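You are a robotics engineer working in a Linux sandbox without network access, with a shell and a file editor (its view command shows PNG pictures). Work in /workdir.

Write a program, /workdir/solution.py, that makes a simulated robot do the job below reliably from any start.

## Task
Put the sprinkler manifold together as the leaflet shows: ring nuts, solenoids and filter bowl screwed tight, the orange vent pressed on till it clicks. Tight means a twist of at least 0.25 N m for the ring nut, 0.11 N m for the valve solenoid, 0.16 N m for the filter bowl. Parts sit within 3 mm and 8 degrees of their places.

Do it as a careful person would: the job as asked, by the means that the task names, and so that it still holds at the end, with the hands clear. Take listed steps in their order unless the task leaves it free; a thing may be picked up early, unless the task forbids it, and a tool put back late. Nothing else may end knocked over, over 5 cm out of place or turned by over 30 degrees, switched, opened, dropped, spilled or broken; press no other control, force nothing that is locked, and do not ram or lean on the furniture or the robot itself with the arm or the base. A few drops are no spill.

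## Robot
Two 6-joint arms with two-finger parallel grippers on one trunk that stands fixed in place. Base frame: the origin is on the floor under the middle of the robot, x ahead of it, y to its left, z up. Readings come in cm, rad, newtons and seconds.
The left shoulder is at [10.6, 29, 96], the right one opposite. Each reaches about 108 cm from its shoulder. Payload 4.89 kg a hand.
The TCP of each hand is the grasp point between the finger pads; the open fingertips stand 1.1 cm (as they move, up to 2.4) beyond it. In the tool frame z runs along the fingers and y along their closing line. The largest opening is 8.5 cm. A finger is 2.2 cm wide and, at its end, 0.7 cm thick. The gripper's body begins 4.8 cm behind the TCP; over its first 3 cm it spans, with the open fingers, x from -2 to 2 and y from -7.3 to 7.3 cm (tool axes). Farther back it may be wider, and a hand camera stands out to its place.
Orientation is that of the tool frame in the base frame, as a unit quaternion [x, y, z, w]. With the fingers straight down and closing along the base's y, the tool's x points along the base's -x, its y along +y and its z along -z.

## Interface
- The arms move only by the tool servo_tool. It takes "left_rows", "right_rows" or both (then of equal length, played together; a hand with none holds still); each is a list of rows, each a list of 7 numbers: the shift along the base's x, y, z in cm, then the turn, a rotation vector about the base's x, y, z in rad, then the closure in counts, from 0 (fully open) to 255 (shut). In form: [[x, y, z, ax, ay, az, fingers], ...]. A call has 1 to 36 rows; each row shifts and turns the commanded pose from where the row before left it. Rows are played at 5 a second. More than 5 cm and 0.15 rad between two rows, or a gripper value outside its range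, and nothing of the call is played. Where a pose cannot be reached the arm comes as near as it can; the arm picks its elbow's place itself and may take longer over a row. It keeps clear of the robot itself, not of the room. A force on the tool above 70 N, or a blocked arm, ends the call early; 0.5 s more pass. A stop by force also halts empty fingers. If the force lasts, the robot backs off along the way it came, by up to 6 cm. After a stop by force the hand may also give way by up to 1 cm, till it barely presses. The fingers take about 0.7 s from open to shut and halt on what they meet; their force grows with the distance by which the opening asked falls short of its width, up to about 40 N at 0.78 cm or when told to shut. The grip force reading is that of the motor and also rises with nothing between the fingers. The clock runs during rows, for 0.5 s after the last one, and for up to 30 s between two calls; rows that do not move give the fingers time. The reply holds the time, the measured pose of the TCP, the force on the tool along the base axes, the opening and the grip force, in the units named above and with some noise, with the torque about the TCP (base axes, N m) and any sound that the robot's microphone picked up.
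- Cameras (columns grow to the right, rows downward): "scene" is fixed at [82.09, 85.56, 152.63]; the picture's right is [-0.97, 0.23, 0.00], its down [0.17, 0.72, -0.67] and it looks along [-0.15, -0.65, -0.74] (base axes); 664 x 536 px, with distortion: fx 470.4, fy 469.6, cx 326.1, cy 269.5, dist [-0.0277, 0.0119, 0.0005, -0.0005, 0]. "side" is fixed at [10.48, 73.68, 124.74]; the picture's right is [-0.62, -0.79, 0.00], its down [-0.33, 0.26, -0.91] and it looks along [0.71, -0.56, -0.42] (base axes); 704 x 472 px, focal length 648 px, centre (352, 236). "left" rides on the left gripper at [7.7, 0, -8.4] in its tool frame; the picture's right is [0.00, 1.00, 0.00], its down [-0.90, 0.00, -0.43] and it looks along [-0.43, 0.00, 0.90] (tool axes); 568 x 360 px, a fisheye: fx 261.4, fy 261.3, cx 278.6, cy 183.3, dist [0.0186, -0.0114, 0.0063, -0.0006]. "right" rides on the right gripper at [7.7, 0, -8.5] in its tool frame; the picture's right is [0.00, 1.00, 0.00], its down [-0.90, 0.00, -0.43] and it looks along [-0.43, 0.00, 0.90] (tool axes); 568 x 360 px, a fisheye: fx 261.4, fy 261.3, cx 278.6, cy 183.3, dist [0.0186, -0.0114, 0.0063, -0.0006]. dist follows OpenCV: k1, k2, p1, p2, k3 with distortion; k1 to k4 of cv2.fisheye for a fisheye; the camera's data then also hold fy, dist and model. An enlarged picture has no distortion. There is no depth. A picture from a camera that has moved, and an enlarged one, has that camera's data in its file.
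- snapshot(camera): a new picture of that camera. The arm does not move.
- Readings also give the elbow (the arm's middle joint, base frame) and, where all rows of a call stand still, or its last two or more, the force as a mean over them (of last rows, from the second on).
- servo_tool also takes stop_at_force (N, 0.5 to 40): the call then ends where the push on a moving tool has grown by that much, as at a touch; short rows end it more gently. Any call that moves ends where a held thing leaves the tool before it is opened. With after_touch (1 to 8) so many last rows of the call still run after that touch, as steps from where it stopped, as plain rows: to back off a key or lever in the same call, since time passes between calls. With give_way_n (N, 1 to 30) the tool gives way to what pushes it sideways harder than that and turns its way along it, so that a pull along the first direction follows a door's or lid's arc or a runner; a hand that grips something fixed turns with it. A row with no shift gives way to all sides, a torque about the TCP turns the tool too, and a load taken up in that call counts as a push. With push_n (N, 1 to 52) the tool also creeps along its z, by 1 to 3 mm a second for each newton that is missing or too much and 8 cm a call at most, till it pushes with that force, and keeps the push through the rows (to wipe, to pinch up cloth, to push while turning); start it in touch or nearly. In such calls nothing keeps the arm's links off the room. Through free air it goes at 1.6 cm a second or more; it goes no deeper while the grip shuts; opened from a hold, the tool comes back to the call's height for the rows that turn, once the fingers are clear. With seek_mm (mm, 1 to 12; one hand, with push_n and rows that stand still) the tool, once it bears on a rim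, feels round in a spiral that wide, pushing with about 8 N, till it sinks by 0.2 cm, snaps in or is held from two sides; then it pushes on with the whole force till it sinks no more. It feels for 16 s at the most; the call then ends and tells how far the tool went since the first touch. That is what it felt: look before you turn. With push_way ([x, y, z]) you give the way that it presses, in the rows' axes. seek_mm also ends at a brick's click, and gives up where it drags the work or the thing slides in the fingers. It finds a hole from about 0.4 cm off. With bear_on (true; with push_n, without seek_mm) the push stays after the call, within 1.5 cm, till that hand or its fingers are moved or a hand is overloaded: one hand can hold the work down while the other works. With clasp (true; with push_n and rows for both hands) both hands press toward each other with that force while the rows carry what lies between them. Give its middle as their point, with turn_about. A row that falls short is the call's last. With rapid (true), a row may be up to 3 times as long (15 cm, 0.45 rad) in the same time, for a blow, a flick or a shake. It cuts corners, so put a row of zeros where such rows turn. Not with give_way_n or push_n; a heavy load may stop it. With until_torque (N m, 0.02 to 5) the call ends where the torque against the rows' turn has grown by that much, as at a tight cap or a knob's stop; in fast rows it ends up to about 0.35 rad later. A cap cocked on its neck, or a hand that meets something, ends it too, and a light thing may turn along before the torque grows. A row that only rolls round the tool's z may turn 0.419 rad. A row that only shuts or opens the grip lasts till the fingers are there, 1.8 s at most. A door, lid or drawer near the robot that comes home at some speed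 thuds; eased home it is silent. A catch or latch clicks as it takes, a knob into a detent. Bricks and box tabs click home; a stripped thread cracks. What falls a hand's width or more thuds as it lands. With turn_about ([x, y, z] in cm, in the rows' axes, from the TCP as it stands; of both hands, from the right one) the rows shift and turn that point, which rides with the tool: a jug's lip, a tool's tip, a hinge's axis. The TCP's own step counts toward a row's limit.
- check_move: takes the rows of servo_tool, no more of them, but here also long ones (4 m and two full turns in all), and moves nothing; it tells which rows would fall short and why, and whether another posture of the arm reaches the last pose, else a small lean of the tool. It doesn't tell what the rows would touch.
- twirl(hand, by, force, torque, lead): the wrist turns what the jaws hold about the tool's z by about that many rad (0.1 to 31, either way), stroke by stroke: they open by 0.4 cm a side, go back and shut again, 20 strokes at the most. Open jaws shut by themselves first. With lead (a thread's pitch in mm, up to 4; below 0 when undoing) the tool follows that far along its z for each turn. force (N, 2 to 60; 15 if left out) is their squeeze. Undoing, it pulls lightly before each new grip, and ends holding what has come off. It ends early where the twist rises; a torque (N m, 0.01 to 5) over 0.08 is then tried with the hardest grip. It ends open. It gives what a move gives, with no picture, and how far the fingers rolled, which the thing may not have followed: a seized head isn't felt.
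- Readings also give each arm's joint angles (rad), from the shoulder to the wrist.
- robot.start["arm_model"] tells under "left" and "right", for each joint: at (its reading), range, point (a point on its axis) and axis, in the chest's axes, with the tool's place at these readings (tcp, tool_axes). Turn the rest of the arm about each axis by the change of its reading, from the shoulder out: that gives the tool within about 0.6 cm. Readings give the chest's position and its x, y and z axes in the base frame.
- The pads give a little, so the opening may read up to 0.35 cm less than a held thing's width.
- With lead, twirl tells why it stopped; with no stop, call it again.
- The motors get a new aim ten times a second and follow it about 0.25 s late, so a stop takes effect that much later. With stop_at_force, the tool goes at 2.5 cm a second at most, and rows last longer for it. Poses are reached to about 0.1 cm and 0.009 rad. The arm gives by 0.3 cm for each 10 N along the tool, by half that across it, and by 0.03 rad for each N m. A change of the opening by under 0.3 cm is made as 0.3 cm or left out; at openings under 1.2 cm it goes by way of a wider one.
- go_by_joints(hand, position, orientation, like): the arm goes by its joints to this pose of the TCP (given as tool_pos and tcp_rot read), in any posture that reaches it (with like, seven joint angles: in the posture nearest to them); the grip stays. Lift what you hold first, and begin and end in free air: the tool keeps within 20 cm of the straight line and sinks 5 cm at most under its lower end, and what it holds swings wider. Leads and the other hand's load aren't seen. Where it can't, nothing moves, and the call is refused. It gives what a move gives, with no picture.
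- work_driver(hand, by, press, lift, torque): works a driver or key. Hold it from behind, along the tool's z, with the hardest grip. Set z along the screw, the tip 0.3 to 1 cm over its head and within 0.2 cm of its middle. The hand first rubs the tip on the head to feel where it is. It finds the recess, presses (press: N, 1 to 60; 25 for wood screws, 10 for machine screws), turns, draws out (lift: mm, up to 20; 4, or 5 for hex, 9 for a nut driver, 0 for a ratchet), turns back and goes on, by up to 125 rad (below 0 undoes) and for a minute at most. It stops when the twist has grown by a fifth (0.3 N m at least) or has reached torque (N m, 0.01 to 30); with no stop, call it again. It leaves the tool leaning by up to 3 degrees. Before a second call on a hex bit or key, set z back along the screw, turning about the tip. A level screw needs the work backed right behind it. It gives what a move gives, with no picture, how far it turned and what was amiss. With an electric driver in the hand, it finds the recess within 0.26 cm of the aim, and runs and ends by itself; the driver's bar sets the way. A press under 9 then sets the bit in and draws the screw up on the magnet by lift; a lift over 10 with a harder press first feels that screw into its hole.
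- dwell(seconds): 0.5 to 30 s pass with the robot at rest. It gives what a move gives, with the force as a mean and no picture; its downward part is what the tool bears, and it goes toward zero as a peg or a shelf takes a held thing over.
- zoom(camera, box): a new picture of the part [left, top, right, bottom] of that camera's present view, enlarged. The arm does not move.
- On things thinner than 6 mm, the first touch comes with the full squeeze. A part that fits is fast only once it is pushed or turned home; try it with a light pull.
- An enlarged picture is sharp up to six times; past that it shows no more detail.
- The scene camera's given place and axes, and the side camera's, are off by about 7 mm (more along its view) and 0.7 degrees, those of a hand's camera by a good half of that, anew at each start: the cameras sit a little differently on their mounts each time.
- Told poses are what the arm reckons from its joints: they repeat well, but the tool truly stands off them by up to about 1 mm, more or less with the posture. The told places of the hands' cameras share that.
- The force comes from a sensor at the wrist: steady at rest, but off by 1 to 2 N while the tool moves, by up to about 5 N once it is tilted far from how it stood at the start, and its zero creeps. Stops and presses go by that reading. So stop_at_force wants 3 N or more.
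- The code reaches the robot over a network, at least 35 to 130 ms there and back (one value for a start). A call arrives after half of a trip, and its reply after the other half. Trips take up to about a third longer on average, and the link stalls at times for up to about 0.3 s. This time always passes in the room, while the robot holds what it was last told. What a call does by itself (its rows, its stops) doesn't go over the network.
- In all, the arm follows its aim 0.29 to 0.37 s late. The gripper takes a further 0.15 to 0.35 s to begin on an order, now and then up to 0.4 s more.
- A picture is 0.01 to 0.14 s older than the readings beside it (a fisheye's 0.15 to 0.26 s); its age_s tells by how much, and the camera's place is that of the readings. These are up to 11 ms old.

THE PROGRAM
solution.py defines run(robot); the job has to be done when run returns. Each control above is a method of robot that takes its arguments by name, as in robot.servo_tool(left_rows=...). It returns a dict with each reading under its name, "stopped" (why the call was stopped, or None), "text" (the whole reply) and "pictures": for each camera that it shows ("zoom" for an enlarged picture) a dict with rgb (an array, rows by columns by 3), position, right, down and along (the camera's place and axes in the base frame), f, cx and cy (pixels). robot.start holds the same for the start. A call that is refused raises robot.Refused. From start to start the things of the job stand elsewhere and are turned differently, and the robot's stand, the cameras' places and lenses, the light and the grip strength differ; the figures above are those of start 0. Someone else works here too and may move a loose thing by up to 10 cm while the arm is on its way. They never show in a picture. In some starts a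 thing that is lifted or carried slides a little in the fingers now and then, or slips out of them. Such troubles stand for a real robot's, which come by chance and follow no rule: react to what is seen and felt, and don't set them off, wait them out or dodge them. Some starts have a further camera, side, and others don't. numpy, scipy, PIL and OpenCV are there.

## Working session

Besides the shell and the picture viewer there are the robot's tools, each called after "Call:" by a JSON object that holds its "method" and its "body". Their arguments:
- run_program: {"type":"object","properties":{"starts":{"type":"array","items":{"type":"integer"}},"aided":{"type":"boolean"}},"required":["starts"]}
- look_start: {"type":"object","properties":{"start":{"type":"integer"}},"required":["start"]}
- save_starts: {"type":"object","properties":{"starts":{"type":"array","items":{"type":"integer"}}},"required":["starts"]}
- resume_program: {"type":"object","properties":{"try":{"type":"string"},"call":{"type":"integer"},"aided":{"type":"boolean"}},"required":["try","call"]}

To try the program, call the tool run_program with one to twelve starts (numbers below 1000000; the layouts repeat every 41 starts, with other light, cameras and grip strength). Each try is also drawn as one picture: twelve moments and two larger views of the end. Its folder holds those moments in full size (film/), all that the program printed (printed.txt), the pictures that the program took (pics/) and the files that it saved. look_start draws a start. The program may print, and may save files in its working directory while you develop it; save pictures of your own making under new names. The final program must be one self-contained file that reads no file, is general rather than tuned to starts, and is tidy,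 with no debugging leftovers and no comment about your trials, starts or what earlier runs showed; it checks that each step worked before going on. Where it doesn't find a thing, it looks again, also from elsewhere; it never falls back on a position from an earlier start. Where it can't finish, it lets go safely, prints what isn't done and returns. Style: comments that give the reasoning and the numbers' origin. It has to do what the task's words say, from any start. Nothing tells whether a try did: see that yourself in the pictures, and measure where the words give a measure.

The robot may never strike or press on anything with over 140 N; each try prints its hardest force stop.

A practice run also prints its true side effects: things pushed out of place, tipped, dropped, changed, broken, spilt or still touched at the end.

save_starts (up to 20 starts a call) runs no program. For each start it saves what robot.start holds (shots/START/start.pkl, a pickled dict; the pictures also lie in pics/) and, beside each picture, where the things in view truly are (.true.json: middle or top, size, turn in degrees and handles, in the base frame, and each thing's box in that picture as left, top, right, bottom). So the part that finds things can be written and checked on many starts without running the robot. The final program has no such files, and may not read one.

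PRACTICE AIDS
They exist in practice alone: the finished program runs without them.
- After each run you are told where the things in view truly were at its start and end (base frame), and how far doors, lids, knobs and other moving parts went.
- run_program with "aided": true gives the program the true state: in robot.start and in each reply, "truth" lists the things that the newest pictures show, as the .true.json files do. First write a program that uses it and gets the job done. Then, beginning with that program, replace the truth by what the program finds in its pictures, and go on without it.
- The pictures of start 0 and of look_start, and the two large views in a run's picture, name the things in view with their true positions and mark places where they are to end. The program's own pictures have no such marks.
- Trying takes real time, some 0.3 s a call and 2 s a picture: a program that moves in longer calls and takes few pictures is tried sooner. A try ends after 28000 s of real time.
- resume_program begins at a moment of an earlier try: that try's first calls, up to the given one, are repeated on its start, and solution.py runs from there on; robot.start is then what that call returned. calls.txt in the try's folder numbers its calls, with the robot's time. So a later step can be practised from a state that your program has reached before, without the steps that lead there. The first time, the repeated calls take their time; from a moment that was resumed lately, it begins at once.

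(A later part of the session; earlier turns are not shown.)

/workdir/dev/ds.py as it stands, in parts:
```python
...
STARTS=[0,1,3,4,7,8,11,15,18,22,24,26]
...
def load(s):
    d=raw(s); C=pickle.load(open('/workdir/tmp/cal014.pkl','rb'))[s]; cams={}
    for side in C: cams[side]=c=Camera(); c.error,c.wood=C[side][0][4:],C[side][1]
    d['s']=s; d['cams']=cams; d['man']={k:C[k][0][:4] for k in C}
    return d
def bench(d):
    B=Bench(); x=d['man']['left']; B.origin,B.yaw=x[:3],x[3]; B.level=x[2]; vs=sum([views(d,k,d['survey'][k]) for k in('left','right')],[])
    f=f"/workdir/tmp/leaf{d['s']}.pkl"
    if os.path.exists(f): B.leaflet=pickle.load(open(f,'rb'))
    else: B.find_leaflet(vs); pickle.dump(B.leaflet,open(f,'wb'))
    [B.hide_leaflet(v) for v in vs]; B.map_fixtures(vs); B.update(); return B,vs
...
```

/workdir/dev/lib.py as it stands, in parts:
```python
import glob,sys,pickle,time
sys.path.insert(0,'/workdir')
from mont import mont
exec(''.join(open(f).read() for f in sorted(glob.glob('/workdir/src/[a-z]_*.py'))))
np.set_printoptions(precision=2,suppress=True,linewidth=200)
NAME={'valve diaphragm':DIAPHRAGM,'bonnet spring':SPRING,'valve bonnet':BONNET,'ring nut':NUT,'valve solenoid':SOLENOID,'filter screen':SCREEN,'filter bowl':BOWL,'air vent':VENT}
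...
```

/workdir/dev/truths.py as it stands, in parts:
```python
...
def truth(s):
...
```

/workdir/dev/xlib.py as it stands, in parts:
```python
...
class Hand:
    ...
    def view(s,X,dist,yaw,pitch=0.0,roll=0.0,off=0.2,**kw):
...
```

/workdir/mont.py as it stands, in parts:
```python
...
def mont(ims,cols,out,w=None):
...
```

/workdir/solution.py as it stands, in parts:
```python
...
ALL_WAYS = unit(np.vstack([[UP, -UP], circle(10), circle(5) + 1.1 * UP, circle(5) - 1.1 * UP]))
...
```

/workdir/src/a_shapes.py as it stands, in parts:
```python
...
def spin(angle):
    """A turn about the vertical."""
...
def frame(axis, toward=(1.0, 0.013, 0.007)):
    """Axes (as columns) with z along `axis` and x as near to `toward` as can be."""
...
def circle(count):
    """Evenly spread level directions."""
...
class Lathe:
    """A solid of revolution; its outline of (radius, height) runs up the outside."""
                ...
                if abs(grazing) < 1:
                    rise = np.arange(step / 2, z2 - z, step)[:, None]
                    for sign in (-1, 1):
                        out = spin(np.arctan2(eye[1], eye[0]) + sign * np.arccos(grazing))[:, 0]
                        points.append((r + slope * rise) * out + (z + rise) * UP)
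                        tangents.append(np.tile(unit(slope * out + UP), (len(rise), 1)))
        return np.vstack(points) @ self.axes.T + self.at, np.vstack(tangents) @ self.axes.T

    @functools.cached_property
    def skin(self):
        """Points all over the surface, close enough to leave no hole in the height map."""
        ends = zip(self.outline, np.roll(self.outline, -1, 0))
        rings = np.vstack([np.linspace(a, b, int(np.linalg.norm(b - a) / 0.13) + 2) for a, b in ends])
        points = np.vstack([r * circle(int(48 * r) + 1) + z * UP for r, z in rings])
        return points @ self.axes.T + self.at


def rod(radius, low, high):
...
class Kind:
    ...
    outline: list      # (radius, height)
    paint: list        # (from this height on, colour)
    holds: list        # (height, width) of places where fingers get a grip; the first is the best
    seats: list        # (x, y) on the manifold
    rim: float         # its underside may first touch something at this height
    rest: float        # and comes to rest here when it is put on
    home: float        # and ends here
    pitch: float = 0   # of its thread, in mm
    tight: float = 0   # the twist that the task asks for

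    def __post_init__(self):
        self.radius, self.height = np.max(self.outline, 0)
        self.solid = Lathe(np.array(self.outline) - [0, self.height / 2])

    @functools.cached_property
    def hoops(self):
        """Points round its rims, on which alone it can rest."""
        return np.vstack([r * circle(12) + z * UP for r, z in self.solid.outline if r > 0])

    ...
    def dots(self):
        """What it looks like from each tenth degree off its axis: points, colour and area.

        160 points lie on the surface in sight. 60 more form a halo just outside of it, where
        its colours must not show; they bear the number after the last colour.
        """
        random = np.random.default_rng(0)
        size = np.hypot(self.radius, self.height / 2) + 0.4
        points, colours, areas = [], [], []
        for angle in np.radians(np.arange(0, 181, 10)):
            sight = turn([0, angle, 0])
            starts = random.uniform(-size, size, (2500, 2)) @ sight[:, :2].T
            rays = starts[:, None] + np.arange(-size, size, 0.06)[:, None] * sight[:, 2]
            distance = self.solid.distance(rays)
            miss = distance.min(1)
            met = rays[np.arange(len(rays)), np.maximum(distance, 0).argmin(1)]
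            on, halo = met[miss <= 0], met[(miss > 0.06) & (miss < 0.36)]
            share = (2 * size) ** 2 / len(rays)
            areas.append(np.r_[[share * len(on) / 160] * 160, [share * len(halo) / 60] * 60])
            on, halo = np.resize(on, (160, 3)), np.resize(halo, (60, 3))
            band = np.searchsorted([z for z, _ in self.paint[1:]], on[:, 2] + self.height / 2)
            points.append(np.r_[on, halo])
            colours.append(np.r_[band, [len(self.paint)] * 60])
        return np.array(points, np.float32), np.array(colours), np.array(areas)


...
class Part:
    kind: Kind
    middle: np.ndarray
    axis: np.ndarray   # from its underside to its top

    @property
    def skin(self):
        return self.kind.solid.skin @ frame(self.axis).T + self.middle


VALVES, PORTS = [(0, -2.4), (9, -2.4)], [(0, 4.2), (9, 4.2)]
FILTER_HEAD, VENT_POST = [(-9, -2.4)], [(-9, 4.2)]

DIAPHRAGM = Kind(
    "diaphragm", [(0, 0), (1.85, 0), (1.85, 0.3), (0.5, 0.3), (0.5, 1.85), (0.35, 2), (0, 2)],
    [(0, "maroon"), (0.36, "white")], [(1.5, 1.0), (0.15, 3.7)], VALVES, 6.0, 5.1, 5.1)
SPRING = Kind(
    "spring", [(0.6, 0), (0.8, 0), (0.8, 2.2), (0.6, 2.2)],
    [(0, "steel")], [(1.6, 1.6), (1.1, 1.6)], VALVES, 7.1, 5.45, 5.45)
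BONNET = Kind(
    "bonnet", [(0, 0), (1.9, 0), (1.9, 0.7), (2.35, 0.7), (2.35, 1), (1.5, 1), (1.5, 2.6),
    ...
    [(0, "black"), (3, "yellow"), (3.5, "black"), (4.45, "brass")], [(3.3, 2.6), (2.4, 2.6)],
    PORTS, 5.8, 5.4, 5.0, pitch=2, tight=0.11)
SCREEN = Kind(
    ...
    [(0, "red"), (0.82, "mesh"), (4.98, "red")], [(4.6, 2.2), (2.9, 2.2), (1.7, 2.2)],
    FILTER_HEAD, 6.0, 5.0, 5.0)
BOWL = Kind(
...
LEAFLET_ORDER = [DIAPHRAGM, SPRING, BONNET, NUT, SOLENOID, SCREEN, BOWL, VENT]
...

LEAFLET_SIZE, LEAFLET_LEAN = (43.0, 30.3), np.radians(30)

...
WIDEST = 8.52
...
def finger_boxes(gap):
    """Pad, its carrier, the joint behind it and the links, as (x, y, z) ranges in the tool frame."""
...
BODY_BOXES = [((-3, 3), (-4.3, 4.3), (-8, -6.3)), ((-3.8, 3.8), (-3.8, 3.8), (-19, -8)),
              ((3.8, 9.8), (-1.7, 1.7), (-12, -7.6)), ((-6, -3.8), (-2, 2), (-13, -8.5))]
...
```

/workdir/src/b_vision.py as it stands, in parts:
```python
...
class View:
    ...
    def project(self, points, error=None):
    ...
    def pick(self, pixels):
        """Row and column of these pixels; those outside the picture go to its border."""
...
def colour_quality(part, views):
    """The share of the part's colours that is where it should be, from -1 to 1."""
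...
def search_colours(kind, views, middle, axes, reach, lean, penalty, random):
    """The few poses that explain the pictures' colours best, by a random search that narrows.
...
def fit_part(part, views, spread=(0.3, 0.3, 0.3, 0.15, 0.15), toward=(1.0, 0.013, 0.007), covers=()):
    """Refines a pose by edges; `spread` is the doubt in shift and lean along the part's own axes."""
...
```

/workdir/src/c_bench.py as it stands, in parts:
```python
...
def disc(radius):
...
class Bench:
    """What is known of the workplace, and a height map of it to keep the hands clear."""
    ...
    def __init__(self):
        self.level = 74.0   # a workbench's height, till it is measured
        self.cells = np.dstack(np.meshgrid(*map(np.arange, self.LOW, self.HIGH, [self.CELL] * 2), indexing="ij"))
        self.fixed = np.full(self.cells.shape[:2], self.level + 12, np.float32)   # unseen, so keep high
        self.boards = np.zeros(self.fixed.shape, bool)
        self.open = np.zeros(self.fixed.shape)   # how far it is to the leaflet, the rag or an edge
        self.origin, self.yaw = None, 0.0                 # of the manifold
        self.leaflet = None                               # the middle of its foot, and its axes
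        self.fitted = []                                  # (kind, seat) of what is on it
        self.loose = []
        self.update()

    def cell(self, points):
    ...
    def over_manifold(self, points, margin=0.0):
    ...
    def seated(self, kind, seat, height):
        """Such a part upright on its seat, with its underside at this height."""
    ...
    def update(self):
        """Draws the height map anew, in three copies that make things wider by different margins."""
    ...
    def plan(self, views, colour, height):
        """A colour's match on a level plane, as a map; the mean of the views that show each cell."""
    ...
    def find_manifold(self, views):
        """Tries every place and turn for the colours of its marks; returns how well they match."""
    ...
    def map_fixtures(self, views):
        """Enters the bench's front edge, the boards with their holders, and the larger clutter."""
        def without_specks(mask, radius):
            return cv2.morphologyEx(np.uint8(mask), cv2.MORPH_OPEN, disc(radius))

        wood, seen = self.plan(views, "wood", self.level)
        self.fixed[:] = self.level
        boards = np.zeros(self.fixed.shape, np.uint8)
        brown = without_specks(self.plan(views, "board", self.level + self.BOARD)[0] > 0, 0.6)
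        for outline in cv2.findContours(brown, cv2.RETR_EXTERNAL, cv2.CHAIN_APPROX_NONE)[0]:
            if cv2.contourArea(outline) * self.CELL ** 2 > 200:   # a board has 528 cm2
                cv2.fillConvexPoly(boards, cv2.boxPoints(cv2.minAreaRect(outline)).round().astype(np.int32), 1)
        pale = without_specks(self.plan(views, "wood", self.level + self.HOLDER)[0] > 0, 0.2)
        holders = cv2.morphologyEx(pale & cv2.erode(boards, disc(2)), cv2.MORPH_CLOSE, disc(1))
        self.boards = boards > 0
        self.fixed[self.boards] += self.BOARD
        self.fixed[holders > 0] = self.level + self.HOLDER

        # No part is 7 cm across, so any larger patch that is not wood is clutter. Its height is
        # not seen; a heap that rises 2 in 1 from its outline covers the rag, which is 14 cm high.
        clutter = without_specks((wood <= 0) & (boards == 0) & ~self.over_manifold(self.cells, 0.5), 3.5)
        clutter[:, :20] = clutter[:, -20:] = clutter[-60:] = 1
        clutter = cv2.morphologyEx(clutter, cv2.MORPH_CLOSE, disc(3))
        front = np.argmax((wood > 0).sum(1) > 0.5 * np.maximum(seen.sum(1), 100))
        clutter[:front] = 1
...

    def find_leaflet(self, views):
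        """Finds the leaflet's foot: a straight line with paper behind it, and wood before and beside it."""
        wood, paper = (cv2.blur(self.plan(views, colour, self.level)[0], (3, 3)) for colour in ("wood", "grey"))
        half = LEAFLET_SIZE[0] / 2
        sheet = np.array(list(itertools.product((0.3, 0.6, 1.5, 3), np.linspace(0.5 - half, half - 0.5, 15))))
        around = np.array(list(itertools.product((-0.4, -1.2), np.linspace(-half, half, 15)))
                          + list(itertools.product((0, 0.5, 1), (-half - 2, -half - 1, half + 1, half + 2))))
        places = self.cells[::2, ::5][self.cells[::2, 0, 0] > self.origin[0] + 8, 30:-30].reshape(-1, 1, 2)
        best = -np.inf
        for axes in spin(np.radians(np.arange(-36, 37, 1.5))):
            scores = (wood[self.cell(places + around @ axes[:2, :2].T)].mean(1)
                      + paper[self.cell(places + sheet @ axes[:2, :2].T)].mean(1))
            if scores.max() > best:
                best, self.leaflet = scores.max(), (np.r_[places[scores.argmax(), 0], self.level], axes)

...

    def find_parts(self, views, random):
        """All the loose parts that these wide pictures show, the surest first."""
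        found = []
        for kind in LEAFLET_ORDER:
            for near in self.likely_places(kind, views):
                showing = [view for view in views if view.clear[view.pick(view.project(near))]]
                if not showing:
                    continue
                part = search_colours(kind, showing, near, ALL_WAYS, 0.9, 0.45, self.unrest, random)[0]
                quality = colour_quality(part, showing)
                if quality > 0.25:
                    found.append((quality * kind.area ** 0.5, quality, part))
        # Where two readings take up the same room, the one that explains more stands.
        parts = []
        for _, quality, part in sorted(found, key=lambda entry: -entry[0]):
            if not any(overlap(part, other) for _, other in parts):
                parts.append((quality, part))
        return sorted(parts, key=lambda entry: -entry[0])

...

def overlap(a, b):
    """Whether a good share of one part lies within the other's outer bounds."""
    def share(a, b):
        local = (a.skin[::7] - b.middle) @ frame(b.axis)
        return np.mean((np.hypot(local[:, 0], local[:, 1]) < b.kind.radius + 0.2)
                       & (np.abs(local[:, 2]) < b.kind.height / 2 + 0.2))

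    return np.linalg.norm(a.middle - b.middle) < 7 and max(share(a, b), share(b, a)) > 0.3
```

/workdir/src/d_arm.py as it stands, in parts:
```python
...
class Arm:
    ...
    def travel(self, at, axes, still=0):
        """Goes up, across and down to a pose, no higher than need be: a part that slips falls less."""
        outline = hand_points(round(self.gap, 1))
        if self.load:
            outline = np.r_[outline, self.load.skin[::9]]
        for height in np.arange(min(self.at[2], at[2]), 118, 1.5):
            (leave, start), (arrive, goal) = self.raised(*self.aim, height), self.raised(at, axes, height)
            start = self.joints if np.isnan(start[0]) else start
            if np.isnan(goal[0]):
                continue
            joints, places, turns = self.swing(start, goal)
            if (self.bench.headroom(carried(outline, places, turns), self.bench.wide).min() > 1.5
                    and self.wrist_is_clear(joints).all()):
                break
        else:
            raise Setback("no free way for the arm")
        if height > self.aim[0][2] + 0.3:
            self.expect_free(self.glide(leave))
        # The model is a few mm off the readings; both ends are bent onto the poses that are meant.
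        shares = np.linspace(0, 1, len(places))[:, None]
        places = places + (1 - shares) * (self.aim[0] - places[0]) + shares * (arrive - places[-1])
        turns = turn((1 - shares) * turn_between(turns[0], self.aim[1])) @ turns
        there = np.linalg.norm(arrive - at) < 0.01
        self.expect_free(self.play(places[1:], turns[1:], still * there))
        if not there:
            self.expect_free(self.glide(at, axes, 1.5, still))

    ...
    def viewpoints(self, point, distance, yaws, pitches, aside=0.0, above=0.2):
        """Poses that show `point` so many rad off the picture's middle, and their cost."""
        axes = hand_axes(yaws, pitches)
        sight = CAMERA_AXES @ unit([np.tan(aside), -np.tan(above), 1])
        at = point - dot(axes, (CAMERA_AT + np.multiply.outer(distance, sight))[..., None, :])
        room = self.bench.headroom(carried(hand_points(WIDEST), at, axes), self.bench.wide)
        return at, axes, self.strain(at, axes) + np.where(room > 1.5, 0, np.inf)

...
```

```bash
cd /workdir; python3 - <<'E'
import re
p='src/a_shapes.py'; s=open(p).read()
s=s.replace('''    tight: float = 0   # the twist that the task asks for
''','''    tight: float = 0   # the twist that the task asks for
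    either_way_up: bool = False
''')
s=s.replace("VALVES, 6.0, 5.1, 5.1)","VALVES, 6.2, 5.1, 5.1)")
s=s.replace("VALVES, 7.1, 5.45, 5.45)","VALVES, 7.1, 5.45, 5.45, either_way_up=True)")
s=s.replace("PORTS, 5.8, 5.4, 5.0,","PORTS, 6.0, 5.4, 5.0,")
s=s.replace("FILTER_HEAD, 6.0, 5.0, 5.0)","FILTER_HEAD, 6.2, 5.0, 5.0, either_way_up=True)")
s=s.replace('''    @property
    def skin(self):
        return self.kind.solid.skin @ frame(self.axis).T + self.middle
''','''    @property
    def skin(self):
        return self.kind.solid.skin @ frame(self.axis).T + self.middle

    @property
    def solid(self):
        return Lathe(self.kind.solid.outline, self.middle, self.axis)

    def carried(self, at, axes):
        """From the frame of a body with this pose to the base frame."""
        return Part(self.kind, at + axes @ self.middle, axes @ self.axis)

    def seen_from(self, at, axes):
        return Part(self.kind, (self.middle - at) @ axes, self.axis @ axes)
''')
s=s.replace('''        self.radius, self.height = np.max(self.outline, 0)
''','''        self.radius, self.height = np.max(self.outline, 0)
        self.size = np.hypot(self.radius, self.height / 2)   # of a ball round it
''')
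s=s.replace("size = np.hypot(self.radius, self.height / 2) + 0.4","size = self.size + 0.4")
a=s.index("@functools.cache\ndef hand_points")
s=s[:a]+'''@functools.cache
def hand_points(gap):
    """Points in the hand's boxes: close ones in the fingers' ends, which go between things, and the rest."""
    def grid(boxes, step):
        return np.float32([point for box in boxes for point in itertools.product(
            *[np.linspace(a, b, int(abs(b - a) / step + 1.99)) for a, b in box])])

    return grid(finger_boxes(gap)[:4], 0.75), grid(finger_boxes(gap)[4:] + BODY_BOXES, 2.0)
'''
open(p,'w').write(s)

p='src/c_bench.py'; s=open(p).read()
a=s.index("    def find_parts(self"); b=s.index("def overlap(a, b)")
s=s[:a]+'''    def find_parts(self, views, kinds, random, anywhere=False):
        """Enters the loose parts that wide pictures show, the surest first.

        Large kinds go first, lest a piece of one be taken for a small part. The manifold has many
        of the parts' colours, so it is searched only with `anywhere`.
        """
        found = [(np.inf, self.seated(kind, seat, kind.home)) for kind, seat in self.fitted]
        for kind in sorted(kinds, key=lambda kind: -kind.area):
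            for near in self.likely_places(kind, views, [part for match, part in found if match > 1], anywhere):
                showing = [view for view in views if view.clear[view.pick(view.project(near))]]
                if not showing:
                    continue
                part = search_colours(kind, showing, near, ALL_WAYS, 1.2, 0.45, self.unrest, random)[0]
                part, edges = fit_part(part, showing)
                match = edges + colour_quality(part, showing)   # 1 to 1.6 for most parts, 0.5 for a dark one
                if (match > 0.45 and edges > 0.3 and self.open[self.cell(part.middle)] > 0.8
                        and (anywhere or not self.over_manifold(part.middle))):
                    found.append((match, part))
        # Where two readings take up the same room, the one that explains more stands.
        kept = []
        for match, part in sorted(found, key=lambda entry: -entry[0] * entry[1].kind.area ** 0.3):
            if np.isinf(match) or not any(overlap(part, other) for _, other in kept):
                kept.append((match, part))
        self.loose = [part for match, part in sorted(kept, key=lambda entry: -entry[0]) if np.isfinite(match)]
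        self.update()

    def likely_places(self, kind, views, taken, anywhere):
        """A few places where all pictures agree on a small patch of the part's main colour."""
        size = np.sqrt(kind.area) / self.CELL
        free = self.open > 0.8
        for part in taken:
            free[self.cell(part.skin)] = False
        heights = self.level + np.arange(1, kind.height + self.BOARD, 1.4)
        searches = [(kind.paint[0][1], heights, ~self.over_manifold(self.cells))]
        if anywhere:
            colour = next(colour for _, colour in kind.paint if colour != "black")
            searches.append((colour, self.level + np.arange(3, 9, 1.4), self.over_manifold(self.cells, 0.5)))
        for colour, heights, area in searches:
            patches = [self.plan(views, colour, height)[0].clip(0, 1) * area for height in heights]
            responses = [cv2.GaussianBlur(patch, (0, 0), 0.3 * size) - cv2.GaussianBlur(patch, (0, 0), 0.9 * size)
                         for patch in patches]
            response, layer = np.max(responses, 0) * free, np.argmax(responses, 0)
            for _ in range(len(kind.seats) + 4):
                peak = np.unravel_index(response.argmax(), response.shape)
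                if response[peak] < 0.05:
                    break
                yield np.r_[self.cells[peak], (heights[layer[peak]] + heights[0] + 1) / 2]
                cv2.circle(response, peak[::-1], int(0.9 * size), 0, -1)

    def spots(self, radius):
        """Level, bare places for a thing of this radius, and a cost that falls with the room round them."""
        steps = cv2.morphologyEx(self.heights, cv2.MORPH_GRADIENT, disc(self.CELL)) > 0.3
        level = self.bare & ~steps & ~self.over_manifold(self.cells, 0.5)
        room = cv2.distanceTransform(np.uint8(level), cv2.DIST_L2, 5) * self.CELL - radius
        costs = 1.5 / room.clip(0.1, 4) + 0.12 * (13 - self.open).clip(0)
        good = ((room > 0.6) & (self.open > 5))[::5, ::5]
        return np.dstack([self.cells, self.heights])[::5, ::5][good], costs[::5, ::5][good]


'''+s[b:]
s=s.replace('''        self.boards = np.zeros(self.fixed.shape, bool)
''','''        self.boards = np.zeros(self.fixed.shape, bool)
        self.bare = np.zeros(self.fixed.shape, bool)     # where the pictures show nothing but wood
''')
s=s.replace('''        self.boards = boards > 0
''','''        self.boards = boards > 0
        self.bare = without_specks(np.where(self.boards, brown == 0, wood <= 0), 0.6) == 0
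''')
open(p,'w').write(s)

p='src/d_arm.py'; s=open(p).read()
s=s.replace("outline = hand_points(round(self.gap, 1))","outline = np.vstack(hand_points(round(self.gap, 1)))")
s=s.replace("carried(hand_points(WIDEST), at, axes)","carried(np.vstack(hand_points(WIDEST)), at, axes)")
open(p,'w').write(s)
E
cat > dev/t_wide.py <<'E'
from ds import *
def one(s):
    d=load(s); B,vs=bench(d); random=np.random.default_rng(0); T=[t for t in d['truth'] if t['name'] in NAME]; t0=time.time()
    B.find_parts(vs,LEAFLET_ORDER,random); o=[]; errs=[]
    for k in LEAFLET_ORDER:
        for i,p in enumerate([p for p in B.loose if p.kind is k]):
            e=min(np.linalg.norm(p.middle-t['centre']) for t in T if NAME[t['name']] is k)
            if e>1.2: o.append(f"false {k.name} #{i} {p.middle[:2].round()}")
            else: errs.append(e)
    for t in T:
        if not any(p.kind is NAME[t['name']] and np.linalg.norm(p.middle-t['centre'])<1.2 for p in B.loose): o.append(f"MISS {t['name']} {t['centre']}")
    h=np.uint8(np.clip((B.heights-72)*25,0,255)); im=cv2.applyColorMap(h,cv2.COLORMAP_TURBO); im[~B.bare]//=2
    P,c=B.spots(1.5)
    for p,x in zip(P,c): cv2.circle(im,tuple(int(v) for v in B.cell(p)[::-1]),1,(255,255,255) if x<0.8 else (150,150,150),-1)
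    return f"{s} t{time.time()-t0:.0f} err {np.percentile(errs,[50,100])} "+'; '.join(o),im[::-1,::-1][60:370].copy()
if __name__=='__main__':
    R=Pool(2).map(one,STARTS); print(*[r[0] for r in R],sep='\n'); mont([r[1] for r in R],2,'../tmp/m.png',770)
E
cd dev; rm -f ../tmp/leaf*.pkl; export OMP_NUM_THREADS=1; time python3 t_wide.py
```

```text
0 t21 err [0.14 0.21] 
1 t20 err [0.3  0.68] 
3 t21 err [0.29 0.42] 
4 t16 err [0.31 0.71] 
7 t19 err [0.2 0.3] 
8 t20 err [0.12 0.22] 
11 t20 err [0.15 0.27] 
15 t17 err [0.18 0.54] 
18 t18 err [0.12 0.3 ] 
22 t20 err [0.19 0.34] 
24 t19 err [0.21 0.31] false spring #2 [96. 17.]
26 t18 err [0.24 0.65] 
real	2m8.892s
user	4m5.973s
sys	0m7.437s
```

View /workdir/tmp/m.png

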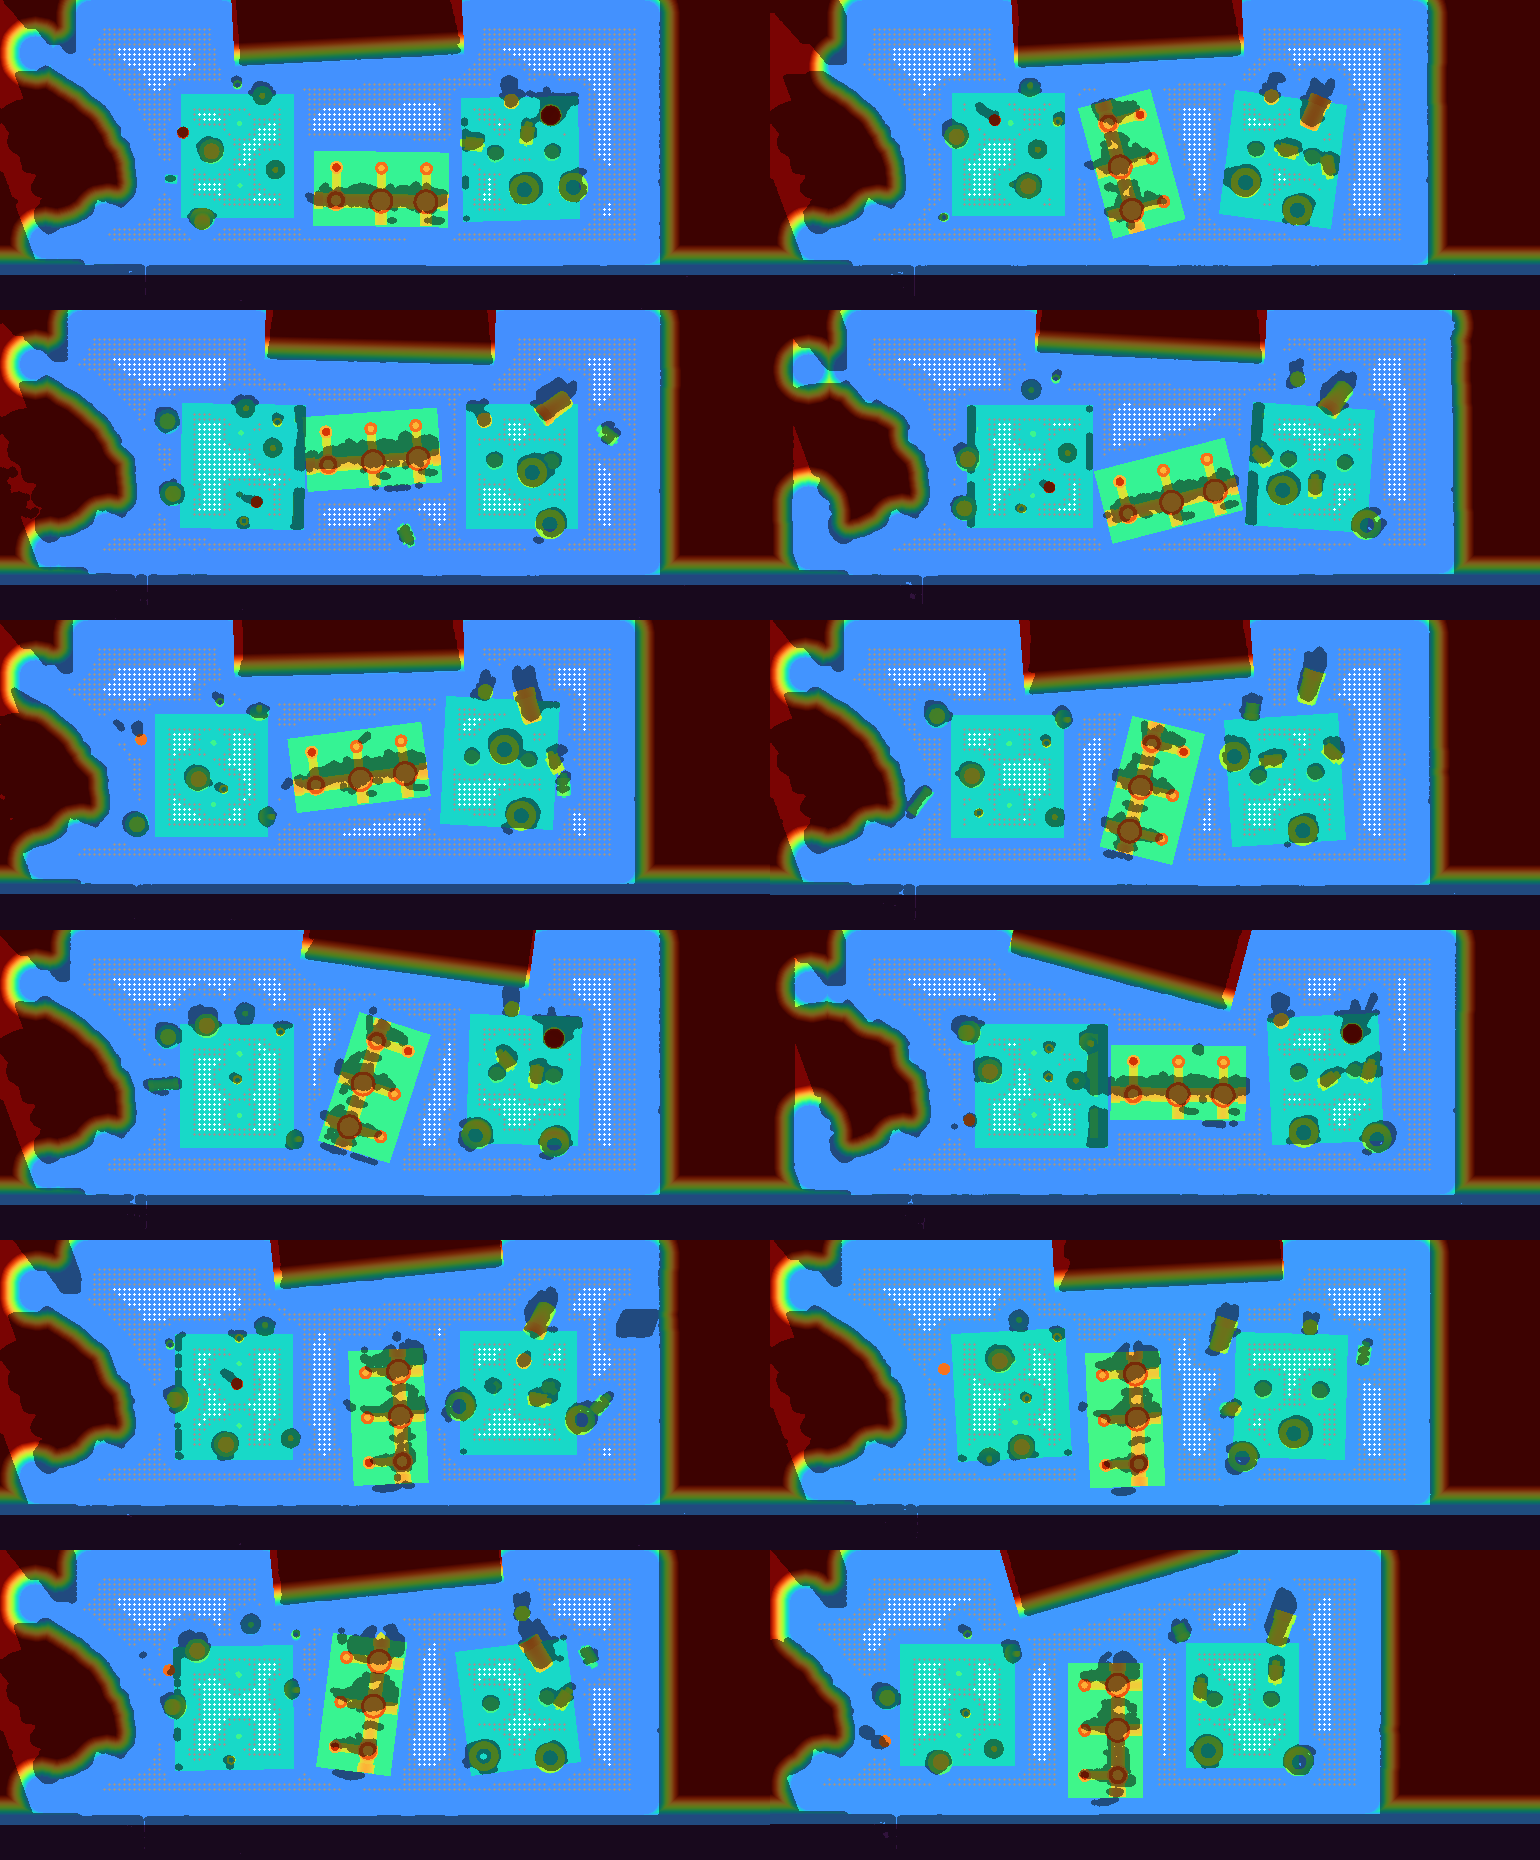

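```bash
cd /workdir/dev; cat truths.py | head -12; python3 - <<'E'
from truths import truth
for s in range(0,28,2):
    print(s,[(t['centre'],t['size'],t['yaw']) for t in truth(s) if 'board' in t['name']])
E
```

```text
import json,glob,pickle,numpy as np
def truth(s):
    T={}
    for f in glob.glob(f'/workdir/shots/{s}/pics/*.true.json'):
        for t in json.load(open(f))['things']:
            if 'size' in t: T[(t['name'],tuple(t['centre']))]=t
    return list(T.values())
0 [([83.0, 46.5, 75.0], [22.0, 24.0, 2.1], -90.0), ([82.6, -10.8, 75.0], [22.0, 24.0, 2.0], -89.0)]
2 [([84.0, -10.0, 75.0], [22.0, 24.0, 2.0], -84.0), ([83.0, 46.5, 75.0], [22.0, 24.0, 2.1], -90.0)]
4 [([82.7, -15.6, 75.0], [22.0, 24.0, 2.0], -94.0), ([83.0, 41.5, 75.0], [22.0, 24.0, 2.1], -90.0)]
6 [([83.0, 46.5, 75.0], [22.0, 24.0, 2.1], -90.0), ([82.7, -11.4, 75.0], [22.0, 24.0, 2.0], -91.0)]
8 [([82.3, -9.4, 75.0], [22.0, 24.0, 2.0], -86.0)]
10 [([83.4, -10.9, 75.0], [22.0, 24.0, 2.0], -88.0)]
12 [([83.0, -10.5, 75.0], [22.0, 24.0, 2.0], -90.0)]
14 [([83.5, -11.6, 75.0], [22.0, 24.0, 2.0], -94.0), ([83.0, 46.5, 75.0], [22.0, 24.0, 2.1], -90.0)]
16 [([83.0, 46.5, 75.0], [22.0, 24.0, 2.1], -90.0), ([83.0, -10.5, 75.0], [22.0, 24.0, 2.0], -90.0)]
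18 [([83.0, 46.5, 75.0], [22.0, 24.0, 2.1], -90.0)]
20 [([83.0, -10.5, 75.0], [22.0, 24.0, 2.0], -90.0)]
22 [([83.6, 45.7, 75.0], [22.0, 24.0, 2.1], -88.0)]
24 [([83.0, -10.0, 75.0], [22.0, 24.0, 2.0], -83.0), ([83.0, 46.5, 75.0], [22.0, 24.0, 2.1], -90.0)]
26 [([83.0, 56.5, 75.0], [22.0, 24.0, 2.1], -90.0), ([83.0, -0.5, 75.0], [22.0, 24.0, 2.0], -90.0)]
```

```bash
cd /workdir; python3 - <<'E'
p='src/c_bench.py'; s=open(p).read()
a=s.index("        boards = np.zeros(self.fixed.shape, np.uint8)\n"); b=s.index("        pale = without_specks(")
s=s[:a]+'''        brown = self.plan(views, "board", self.level + self.BOARD)[0]
        boards = self.find_boards(brown)
'''+s[b:]
s=s.replace("np.where(self.boards, brown == 0, wood <= 0)","np.where(self.boards, brown, wood) <= 0")
s=s.replace('''    def find_leaflet(self, views):''','''    def find_boards(self, brown):
        """A map of the two parts boards: rectangles with brown just inside and none just outside."""
        def outline(margin):
            corners = np.array([(1, 1), (1, -1), (-1, -1), (-1, 1)]) * (np.array(BOARD_SIZE) / 2 + margin)
            return np.linspace(corners, np.roll(corners, 1, 0), 16, endpoint=False).reshape(-1, 2)

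        boards, filled = np.zeros(brown.shape, np.uint8), cv2.blur(brown, (110, 110))
        shifts = np.array(list(itertools.product(np.arange(-3, 3.1, self.CELL), repeat=2)))
        for _ in range(2):
            peak = np.unravel_index(filled.argmax(), filled.shape)
            if filled[peak] < 0:
                break
            places, best = self.cells[peak] + shifts[:, None], -np.inf
            for axes in spin(np.radians(np.arange(-30, 31)))[:, :2, :2]:
                scores = sum(-np.sign(margin) * brown[self.cell(places + outline(margin) @ axes.T)].mean(1)
                             for margin in (-0.6, -0.15, 0.15, 0.6))
                if scores.max() > best:
                    best, corners = scores.max(), places[scores.argmax()] + outline(0)[:4] @ axes.T
            cv2.fillConvexPoly(boards, np.c_[self.cell(corners)[::-1]], 1)
            cv2.circle(filled, peak[::-1], 110, -1, -1)
        return boards

    def find_leaflet(self, views):''')
open(p,'w').write(s)
p='src/a_shapes.py'; s=open(p).read()
s=s.replace("LEAFLET_SIZE, LEAFLET_LEAN =","BOARD_SIZE = (24.0, 22.0)\nLEAFLET_SIZE, LEAFLET_LEAN =")
open(p,'w').write(s)
E
cd dev; cat > t_board.py <<'E'
from ds import *
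from truths import truth
def one(s):
    d=load(s); t0=time.time(); B,vs=bench(d); o=[]
    for c in cv2.findContours(np.uint8(B.boards),cv2.RETR_EXTERNAL,cv2.CHAIN_APPROX_NONE)[0]:
        (u,v),_,a=cv2.minAreaRect(c); p=B.LOW+np.array([v,u])*B.CELL
        t=min([t for t in d['truth']+truth(s) if 'board' in t['name']],key=lambda t:np.linalg.norm(p-t['centre'][:2])); o.append(f"{p-t['centre'][:2]} {(-a-t['yaw']+45)%90-45:.0f}")
    B2=Bench(); q=B2.find_manifold(vs); m=d['truth'][0]
    return f"{s} {o} man {q:.2f} {B2.origin[:2]-m['centre'][:2]} {(np.degrees(B2.yaw)-m['yaw']+180)%360-180:.0f}"
if __name__=='__main__': print(*Pool(2).map(one,STARTS),sep='\n')
E
export OMP_NUM_THREADS=1; time python3 t_board.py
```

```text
0 ['[-0.2 -0.1] 0', '[-0.4 -0. ] -1'] man 0.72 [-0.1 -0.3] -1
1 ['[-0.3  0.1] -1', '[-0.4  0.6] -0'] man 0.75 [-0.4  0. ] 1
3 ['[-0.2 -0.4] 1', '[-0.6 -0.1] 0'] man 0.66 [-0.4 -0.5] 2
4 ['[-0.2  0.3] 0', '[-0.3  0.4] 1'] man 0.75 [-0.2  0.4] 0
7 ['[-0.1  0.2] 1', '[-0.   0.1] 0'] man 0.64 [-0.2  0.4] -1
8 ['[ 0.5 56. ] -4', '[-0.3  0. ] -0'] man 0.58 [-0.6  0.1] 2
11 ['[  1.  -57.5] -2', '[-0.2 -0.1] 0'] man 0.61 [0.  0.1] 2
15 ['[-0.1 -0.1] -0', '[-1.7 58.7] -2'] man 0.66 [ 0.  -0.2] -1
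18 ['[ -0.  -56.9] 0', '[-0.2  0.1] 0'] man 0.73 [-0.2 -0.3] -2
22 ['[-0.2 -0.1] -0', '[ -0.8 -55.9] -3'] man 0.73 [-0.4  0.2] 2
24 ['[-0.4  0.1] 0', '[-0.4  0.2] 0'] man 0.67 [0.  0.1] -1
26 ['[-0.  -0.1] 0', '[-0.2  0.1] 0'] man 0.74 [-0.2 -0.4] 0
real	0m16.004s
user	0m28.593s
sys	0m2.647s
```

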